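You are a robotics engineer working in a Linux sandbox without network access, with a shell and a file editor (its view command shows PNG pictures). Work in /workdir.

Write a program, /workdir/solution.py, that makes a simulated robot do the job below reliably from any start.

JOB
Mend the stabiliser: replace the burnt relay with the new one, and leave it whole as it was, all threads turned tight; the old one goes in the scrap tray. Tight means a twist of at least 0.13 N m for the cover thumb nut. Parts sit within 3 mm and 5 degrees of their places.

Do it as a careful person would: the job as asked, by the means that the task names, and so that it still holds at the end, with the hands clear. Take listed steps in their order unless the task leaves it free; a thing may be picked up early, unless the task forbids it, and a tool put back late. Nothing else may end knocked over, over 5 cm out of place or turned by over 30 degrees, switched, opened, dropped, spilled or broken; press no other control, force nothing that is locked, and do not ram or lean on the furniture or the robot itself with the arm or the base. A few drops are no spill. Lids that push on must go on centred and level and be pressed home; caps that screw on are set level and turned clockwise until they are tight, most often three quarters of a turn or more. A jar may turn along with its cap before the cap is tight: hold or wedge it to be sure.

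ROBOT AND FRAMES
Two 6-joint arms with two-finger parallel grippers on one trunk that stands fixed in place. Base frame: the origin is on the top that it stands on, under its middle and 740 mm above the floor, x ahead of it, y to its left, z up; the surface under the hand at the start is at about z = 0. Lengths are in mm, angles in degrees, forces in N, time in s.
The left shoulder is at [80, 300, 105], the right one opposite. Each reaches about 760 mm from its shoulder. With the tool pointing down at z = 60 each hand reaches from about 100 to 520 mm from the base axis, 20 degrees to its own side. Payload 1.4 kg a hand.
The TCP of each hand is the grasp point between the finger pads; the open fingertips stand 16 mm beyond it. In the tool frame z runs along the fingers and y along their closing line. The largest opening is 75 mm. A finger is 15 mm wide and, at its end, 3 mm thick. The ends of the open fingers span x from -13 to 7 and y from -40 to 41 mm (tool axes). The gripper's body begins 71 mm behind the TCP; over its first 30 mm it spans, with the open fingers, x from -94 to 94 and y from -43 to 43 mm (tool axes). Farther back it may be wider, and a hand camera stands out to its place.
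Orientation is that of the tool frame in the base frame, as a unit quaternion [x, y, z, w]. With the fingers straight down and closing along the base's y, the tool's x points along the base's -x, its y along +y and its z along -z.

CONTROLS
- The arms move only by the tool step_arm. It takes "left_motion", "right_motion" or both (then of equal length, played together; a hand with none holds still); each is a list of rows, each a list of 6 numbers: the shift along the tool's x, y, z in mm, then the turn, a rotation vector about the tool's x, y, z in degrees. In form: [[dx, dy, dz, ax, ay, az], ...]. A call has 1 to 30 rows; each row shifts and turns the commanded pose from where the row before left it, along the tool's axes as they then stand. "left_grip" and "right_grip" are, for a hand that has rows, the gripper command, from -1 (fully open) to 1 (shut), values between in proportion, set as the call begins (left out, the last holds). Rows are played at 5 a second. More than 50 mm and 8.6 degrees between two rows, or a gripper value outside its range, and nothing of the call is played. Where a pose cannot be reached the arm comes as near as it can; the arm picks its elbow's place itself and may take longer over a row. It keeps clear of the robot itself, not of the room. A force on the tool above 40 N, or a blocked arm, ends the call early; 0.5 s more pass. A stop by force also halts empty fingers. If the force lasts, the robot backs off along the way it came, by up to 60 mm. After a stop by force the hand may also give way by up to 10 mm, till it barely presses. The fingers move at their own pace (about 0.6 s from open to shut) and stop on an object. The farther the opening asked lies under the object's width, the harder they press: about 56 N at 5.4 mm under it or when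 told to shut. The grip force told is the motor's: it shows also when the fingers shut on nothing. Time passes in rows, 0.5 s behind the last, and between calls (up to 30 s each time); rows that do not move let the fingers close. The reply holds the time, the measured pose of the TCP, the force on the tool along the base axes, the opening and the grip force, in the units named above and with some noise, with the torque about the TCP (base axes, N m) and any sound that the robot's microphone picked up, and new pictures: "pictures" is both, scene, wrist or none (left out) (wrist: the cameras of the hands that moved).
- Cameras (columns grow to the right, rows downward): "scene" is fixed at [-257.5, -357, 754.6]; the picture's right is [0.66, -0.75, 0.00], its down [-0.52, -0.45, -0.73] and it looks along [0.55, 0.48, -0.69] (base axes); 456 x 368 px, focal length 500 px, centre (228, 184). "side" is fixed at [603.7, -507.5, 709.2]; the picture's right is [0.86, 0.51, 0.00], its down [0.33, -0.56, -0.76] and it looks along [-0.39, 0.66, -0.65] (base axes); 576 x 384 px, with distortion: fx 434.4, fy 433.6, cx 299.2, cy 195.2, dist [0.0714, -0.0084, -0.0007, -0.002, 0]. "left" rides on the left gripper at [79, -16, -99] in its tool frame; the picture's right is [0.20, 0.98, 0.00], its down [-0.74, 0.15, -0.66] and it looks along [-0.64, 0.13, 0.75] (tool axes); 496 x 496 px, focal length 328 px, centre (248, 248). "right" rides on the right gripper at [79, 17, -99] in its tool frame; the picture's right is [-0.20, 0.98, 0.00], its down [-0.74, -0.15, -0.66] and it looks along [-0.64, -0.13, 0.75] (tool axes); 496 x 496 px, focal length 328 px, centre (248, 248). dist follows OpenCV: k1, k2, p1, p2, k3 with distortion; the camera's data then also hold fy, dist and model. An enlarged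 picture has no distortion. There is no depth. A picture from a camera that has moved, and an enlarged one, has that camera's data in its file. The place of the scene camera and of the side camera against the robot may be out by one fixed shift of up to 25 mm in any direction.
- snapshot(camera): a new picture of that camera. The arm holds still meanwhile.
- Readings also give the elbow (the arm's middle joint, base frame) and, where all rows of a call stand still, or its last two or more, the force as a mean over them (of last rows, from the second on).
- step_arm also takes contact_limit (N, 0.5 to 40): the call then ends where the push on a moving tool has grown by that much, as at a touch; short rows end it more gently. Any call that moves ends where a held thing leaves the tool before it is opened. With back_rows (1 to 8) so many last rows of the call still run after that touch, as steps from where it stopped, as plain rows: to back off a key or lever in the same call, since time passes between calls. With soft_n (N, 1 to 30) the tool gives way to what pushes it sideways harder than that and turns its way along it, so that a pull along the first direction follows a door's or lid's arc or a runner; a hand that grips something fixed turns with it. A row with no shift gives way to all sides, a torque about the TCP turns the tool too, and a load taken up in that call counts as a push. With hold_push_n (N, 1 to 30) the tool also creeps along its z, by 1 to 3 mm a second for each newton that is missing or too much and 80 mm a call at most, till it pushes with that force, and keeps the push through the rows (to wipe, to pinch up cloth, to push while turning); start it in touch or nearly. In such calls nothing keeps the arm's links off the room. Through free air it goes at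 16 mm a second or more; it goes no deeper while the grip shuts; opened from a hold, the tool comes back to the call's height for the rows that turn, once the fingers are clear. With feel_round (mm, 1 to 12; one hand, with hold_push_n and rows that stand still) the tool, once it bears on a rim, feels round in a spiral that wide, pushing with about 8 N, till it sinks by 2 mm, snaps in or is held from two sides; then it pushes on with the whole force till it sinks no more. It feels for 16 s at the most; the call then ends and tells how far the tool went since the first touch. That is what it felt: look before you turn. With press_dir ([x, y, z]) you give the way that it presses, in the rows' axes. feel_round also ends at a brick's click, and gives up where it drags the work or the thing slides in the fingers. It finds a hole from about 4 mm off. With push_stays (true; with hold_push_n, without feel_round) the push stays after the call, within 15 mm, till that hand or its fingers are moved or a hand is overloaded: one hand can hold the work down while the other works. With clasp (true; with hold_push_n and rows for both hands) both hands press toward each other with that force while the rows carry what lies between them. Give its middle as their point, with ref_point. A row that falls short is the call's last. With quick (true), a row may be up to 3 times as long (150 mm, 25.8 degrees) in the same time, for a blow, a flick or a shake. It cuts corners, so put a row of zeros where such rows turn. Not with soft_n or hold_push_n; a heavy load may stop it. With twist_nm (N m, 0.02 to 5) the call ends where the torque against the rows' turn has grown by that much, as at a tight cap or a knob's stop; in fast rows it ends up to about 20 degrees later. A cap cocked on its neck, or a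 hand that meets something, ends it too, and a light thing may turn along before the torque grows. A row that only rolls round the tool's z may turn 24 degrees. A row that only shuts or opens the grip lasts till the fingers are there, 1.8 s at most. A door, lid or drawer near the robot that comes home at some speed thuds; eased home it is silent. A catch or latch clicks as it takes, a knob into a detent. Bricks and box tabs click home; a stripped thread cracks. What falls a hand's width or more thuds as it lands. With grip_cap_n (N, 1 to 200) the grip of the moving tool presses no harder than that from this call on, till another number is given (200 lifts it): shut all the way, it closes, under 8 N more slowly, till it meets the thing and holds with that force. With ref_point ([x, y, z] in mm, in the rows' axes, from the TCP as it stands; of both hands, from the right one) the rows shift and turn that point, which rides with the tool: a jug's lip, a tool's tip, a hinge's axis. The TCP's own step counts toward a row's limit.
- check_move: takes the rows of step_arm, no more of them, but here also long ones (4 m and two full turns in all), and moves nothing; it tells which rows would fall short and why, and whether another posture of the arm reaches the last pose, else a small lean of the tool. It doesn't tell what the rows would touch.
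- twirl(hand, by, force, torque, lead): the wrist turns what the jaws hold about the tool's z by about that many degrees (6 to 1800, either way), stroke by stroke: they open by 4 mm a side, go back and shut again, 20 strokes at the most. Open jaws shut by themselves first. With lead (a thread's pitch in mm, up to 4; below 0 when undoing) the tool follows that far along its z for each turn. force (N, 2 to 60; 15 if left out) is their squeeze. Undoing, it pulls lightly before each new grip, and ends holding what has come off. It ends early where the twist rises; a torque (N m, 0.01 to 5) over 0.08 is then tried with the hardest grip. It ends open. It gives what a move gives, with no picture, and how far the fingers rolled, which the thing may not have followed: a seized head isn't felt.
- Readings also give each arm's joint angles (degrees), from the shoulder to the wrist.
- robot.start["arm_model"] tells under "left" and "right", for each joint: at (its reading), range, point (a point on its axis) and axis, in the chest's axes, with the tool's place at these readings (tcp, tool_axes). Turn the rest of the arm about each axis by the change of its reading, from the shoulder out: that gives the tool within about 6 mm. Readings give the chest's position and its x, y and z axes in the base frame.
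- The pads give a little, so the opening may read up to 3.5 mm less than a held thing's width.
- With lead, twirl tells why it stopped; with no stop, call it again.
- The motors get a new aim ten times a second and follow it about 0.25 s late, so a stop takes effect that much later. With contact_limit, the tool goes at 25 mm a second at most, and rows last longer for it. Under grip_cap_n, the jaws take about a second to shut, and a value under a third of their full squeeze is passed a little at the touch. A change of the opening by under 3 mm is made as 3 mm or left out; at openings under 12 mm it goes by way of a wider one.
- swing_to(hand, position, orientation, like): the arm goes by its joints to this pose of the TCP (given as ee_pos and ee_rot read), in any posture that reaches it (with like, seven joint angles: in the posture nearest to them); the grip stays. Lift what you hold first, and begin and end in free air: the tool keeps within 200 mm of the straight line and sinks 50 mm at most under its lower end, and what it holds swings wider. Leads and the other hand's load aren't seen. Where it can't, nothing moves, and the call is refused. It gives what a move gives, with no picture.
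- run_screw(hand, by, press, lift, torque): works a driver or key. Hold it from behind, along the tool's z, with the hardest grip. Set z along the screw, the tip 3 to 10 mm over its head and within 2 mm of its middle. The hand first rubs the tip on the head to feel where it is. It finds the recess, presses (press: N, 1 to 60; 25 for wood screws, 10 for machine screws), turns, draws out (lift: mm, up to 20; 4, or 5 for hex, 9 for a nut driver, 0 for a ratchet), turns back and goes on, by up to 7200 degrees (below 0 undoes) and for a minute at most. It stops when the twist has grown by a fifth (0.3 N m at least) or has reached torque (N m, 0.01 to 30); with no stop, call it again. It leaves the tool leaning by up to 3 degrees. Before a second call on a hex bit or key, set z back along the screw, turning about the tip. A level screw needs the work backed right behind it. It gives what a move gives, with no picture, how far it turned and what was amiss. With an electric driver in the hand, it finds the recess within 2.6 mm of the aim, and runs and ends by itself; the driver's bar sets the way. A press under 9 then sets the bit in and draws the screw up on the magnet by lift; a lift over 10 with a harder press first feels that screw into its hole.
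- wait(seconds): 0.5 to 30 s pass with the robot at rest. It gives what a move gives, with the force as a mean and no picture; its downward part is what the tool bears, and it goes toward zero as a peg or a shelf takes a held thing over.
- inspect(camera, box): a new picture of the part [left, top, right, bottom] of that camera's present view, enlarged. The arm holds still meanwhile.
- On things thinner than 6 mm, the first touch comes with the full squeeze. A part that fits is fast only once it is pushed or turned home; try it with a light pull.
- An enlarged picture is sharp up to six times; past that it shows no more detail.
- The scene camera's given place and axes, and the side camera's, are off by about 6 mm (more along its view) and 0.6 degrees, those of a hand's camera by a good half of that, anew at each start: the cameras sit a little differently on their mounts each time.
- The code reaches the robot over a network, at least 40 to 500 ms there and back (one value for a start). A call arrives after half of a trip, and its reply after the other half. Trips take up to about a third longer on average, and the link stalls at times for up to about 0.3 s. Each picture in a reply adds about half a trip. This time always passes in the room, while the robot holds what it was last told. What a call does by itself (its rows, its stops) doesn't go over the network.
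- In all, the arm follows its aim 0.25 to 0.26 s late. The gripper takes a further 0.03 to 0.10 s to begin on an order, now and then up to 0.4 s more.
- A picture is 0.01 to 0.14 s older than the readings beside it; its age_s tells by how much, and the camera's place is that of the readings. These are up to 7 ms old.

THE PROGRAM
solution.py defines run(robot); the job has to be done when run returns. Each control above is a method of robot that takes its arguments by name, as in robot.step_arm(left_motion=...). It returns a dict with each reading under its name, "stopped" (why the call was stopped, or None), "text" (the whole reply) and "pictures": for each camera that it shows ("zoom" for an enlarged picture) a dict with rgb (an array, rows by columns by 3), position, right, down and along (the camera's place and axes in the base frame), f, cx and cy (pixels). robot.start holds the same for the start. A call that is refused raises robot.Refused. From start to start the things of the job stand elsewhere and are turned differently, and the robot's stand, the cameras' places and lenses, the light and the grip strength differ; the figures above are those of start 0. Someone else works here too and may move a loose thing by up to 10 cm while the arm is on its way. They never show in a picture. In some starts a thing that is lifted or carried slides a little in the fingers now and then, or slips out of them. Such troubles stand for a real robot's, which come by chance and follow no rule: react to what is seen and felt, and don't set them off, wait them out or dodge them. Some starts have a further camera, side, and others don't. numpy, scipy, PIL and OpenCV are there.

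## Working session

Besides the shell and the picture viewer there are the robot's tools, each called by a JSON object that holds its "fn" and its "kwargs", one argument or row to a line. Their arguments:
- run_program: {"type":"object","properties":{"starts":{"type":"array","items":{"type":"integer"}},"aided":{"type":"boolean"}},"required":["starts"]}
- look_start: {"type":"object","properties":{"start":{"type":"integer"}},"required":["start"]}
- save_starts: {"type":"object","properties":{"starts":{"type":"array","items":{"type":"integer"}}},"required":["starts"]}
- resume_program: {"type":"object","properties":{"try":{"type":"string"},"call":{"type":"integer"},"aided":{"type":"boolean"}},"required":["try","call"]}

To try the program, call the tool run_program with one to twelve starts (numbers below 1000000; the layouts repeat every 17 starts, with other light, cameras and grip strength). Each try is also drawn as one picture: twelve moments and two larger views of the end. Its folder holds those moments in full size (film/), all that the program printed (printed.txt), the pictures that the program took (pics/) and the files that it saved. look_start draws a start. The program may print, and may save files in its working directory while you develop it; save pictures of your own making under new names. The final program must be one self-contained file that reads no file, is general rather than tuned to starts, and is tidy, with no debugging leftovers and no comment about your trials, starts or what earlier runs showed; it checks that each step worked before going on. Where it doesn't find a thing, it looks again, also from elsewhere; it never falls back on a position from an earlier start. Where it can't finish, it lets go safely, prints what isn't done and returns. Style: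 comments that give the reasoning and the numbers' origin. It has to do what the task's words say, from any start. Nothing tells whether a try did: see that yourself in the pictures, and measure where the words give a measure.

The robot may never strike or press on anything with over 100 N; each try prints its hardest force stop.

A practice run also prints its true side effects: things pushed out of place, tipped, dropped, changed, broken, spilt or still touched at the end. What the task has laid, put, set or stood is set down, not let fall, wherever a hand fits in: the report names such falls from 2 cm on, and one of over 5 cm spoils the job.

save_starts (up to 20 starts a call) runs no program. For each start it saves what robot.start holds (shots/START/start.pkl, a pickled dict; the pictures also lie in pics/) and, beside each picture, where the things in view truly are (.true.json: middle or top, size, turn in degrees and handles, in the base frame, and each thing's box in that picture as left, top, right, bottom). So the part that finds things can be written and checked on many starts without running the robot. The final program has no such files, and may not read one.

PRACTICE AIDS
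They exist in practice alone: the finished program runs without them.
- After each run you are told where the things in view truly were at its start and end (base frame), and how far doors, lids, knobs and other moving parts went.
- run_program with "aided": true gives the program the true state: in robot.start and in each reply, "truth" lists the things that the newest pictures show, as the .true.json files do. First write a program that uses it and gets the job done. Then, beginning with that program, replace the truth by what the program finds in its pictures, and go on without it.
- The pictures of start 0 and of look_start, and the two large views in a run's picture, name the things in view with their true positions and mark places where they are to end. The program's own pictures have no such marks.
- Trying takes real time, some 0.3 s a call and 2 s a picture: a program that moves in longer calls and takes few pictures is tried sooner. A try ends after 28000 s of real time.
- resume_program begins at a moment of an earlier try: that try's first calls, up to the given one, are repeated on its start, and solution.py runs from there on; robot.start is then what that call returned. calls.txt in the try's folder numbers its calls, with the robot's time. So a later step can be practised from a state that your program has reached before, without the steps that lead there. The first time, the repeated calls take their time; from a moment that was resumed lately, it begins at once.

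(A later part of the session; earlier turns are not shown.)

View /workdir/v/a.png

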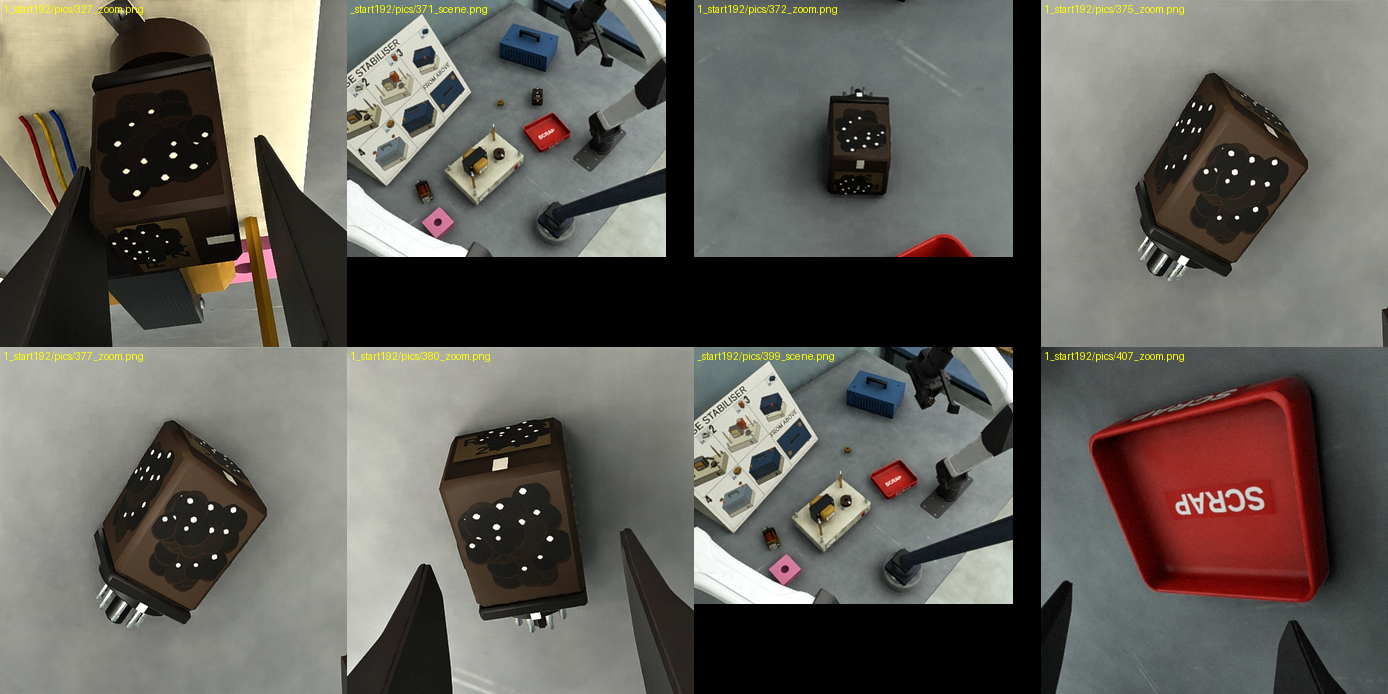

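View /workdir/v/b.png

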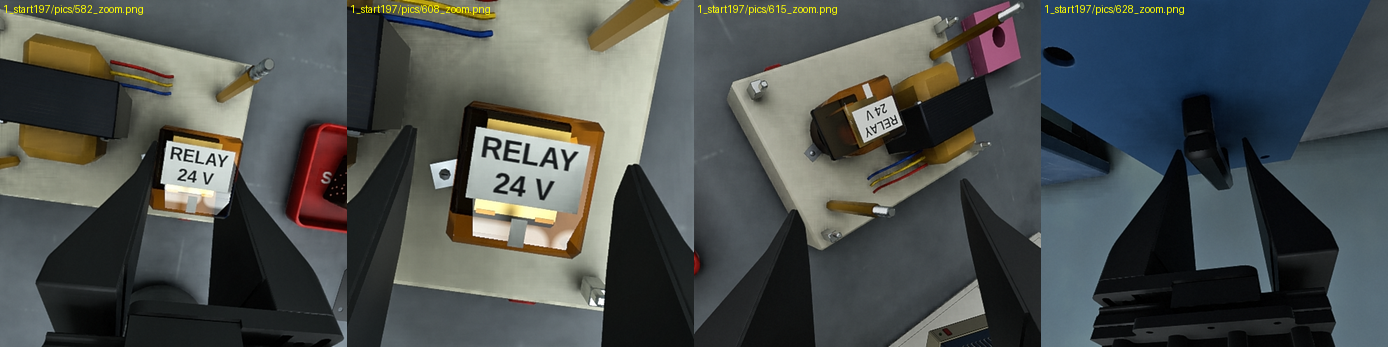

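```bash
cd /workdir && for d in runs/052_*; do echo "== $d: $(grep -E -i 'trouble|not done|^Done' $d/printed.txt | cut -c1-130 | sort | uniq -c | tr '\n' ';' | cut -c1-420)"; done; cmp solution.py runs/071_start201/solution.py && echo "solution.py is the version just tried"
```

```text
== runs/052_start129:       1 Done.;      1 Trouble: the tray can't be found.;
== runs/052_start130:       1 Done.;      1 Trouble: the cover slipped out of the fingers.;      1 Trouble: the first nut isn't on its stud.;      1 Trouble: the first nut slipped out of the fingers.;
== runs/052_start131:       1 Done.;
== runs/052_start132:       1 Done.;
== runs/052_start133:       1 Done.;
== runs/052_start134:       1 Done.;
== runs/052_start135:       1 Done.;
== runs/052_start136:       1 Done.;      1 Trouble: the second nut doesn't show in its place.;
== runs/052_start137:       1 Done.;      1 Trouble: the first nut isn't on its stud.;
== runs/052_start138:       1 Done.;      1 Trouble: the cover doesn't show in its place.;      1 Trouble: the cover slipped out of the fingers.;
== runs/052_start139:       1 Not done: plug the new relay in, put the cover on, tighten the first nut, tighten the second nut, clear the hands.;      1 Trouble: the new relay doesn't show in its place.;      1 Trouble: the new relay doesn't snap home.;      4 Trouble: the new relay lies where no hand can take it.;
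== runs/052_start140:       1 Done.;      1 Trouble: the cover slipped out of the fingers.;
solution.py is the version just tried
```

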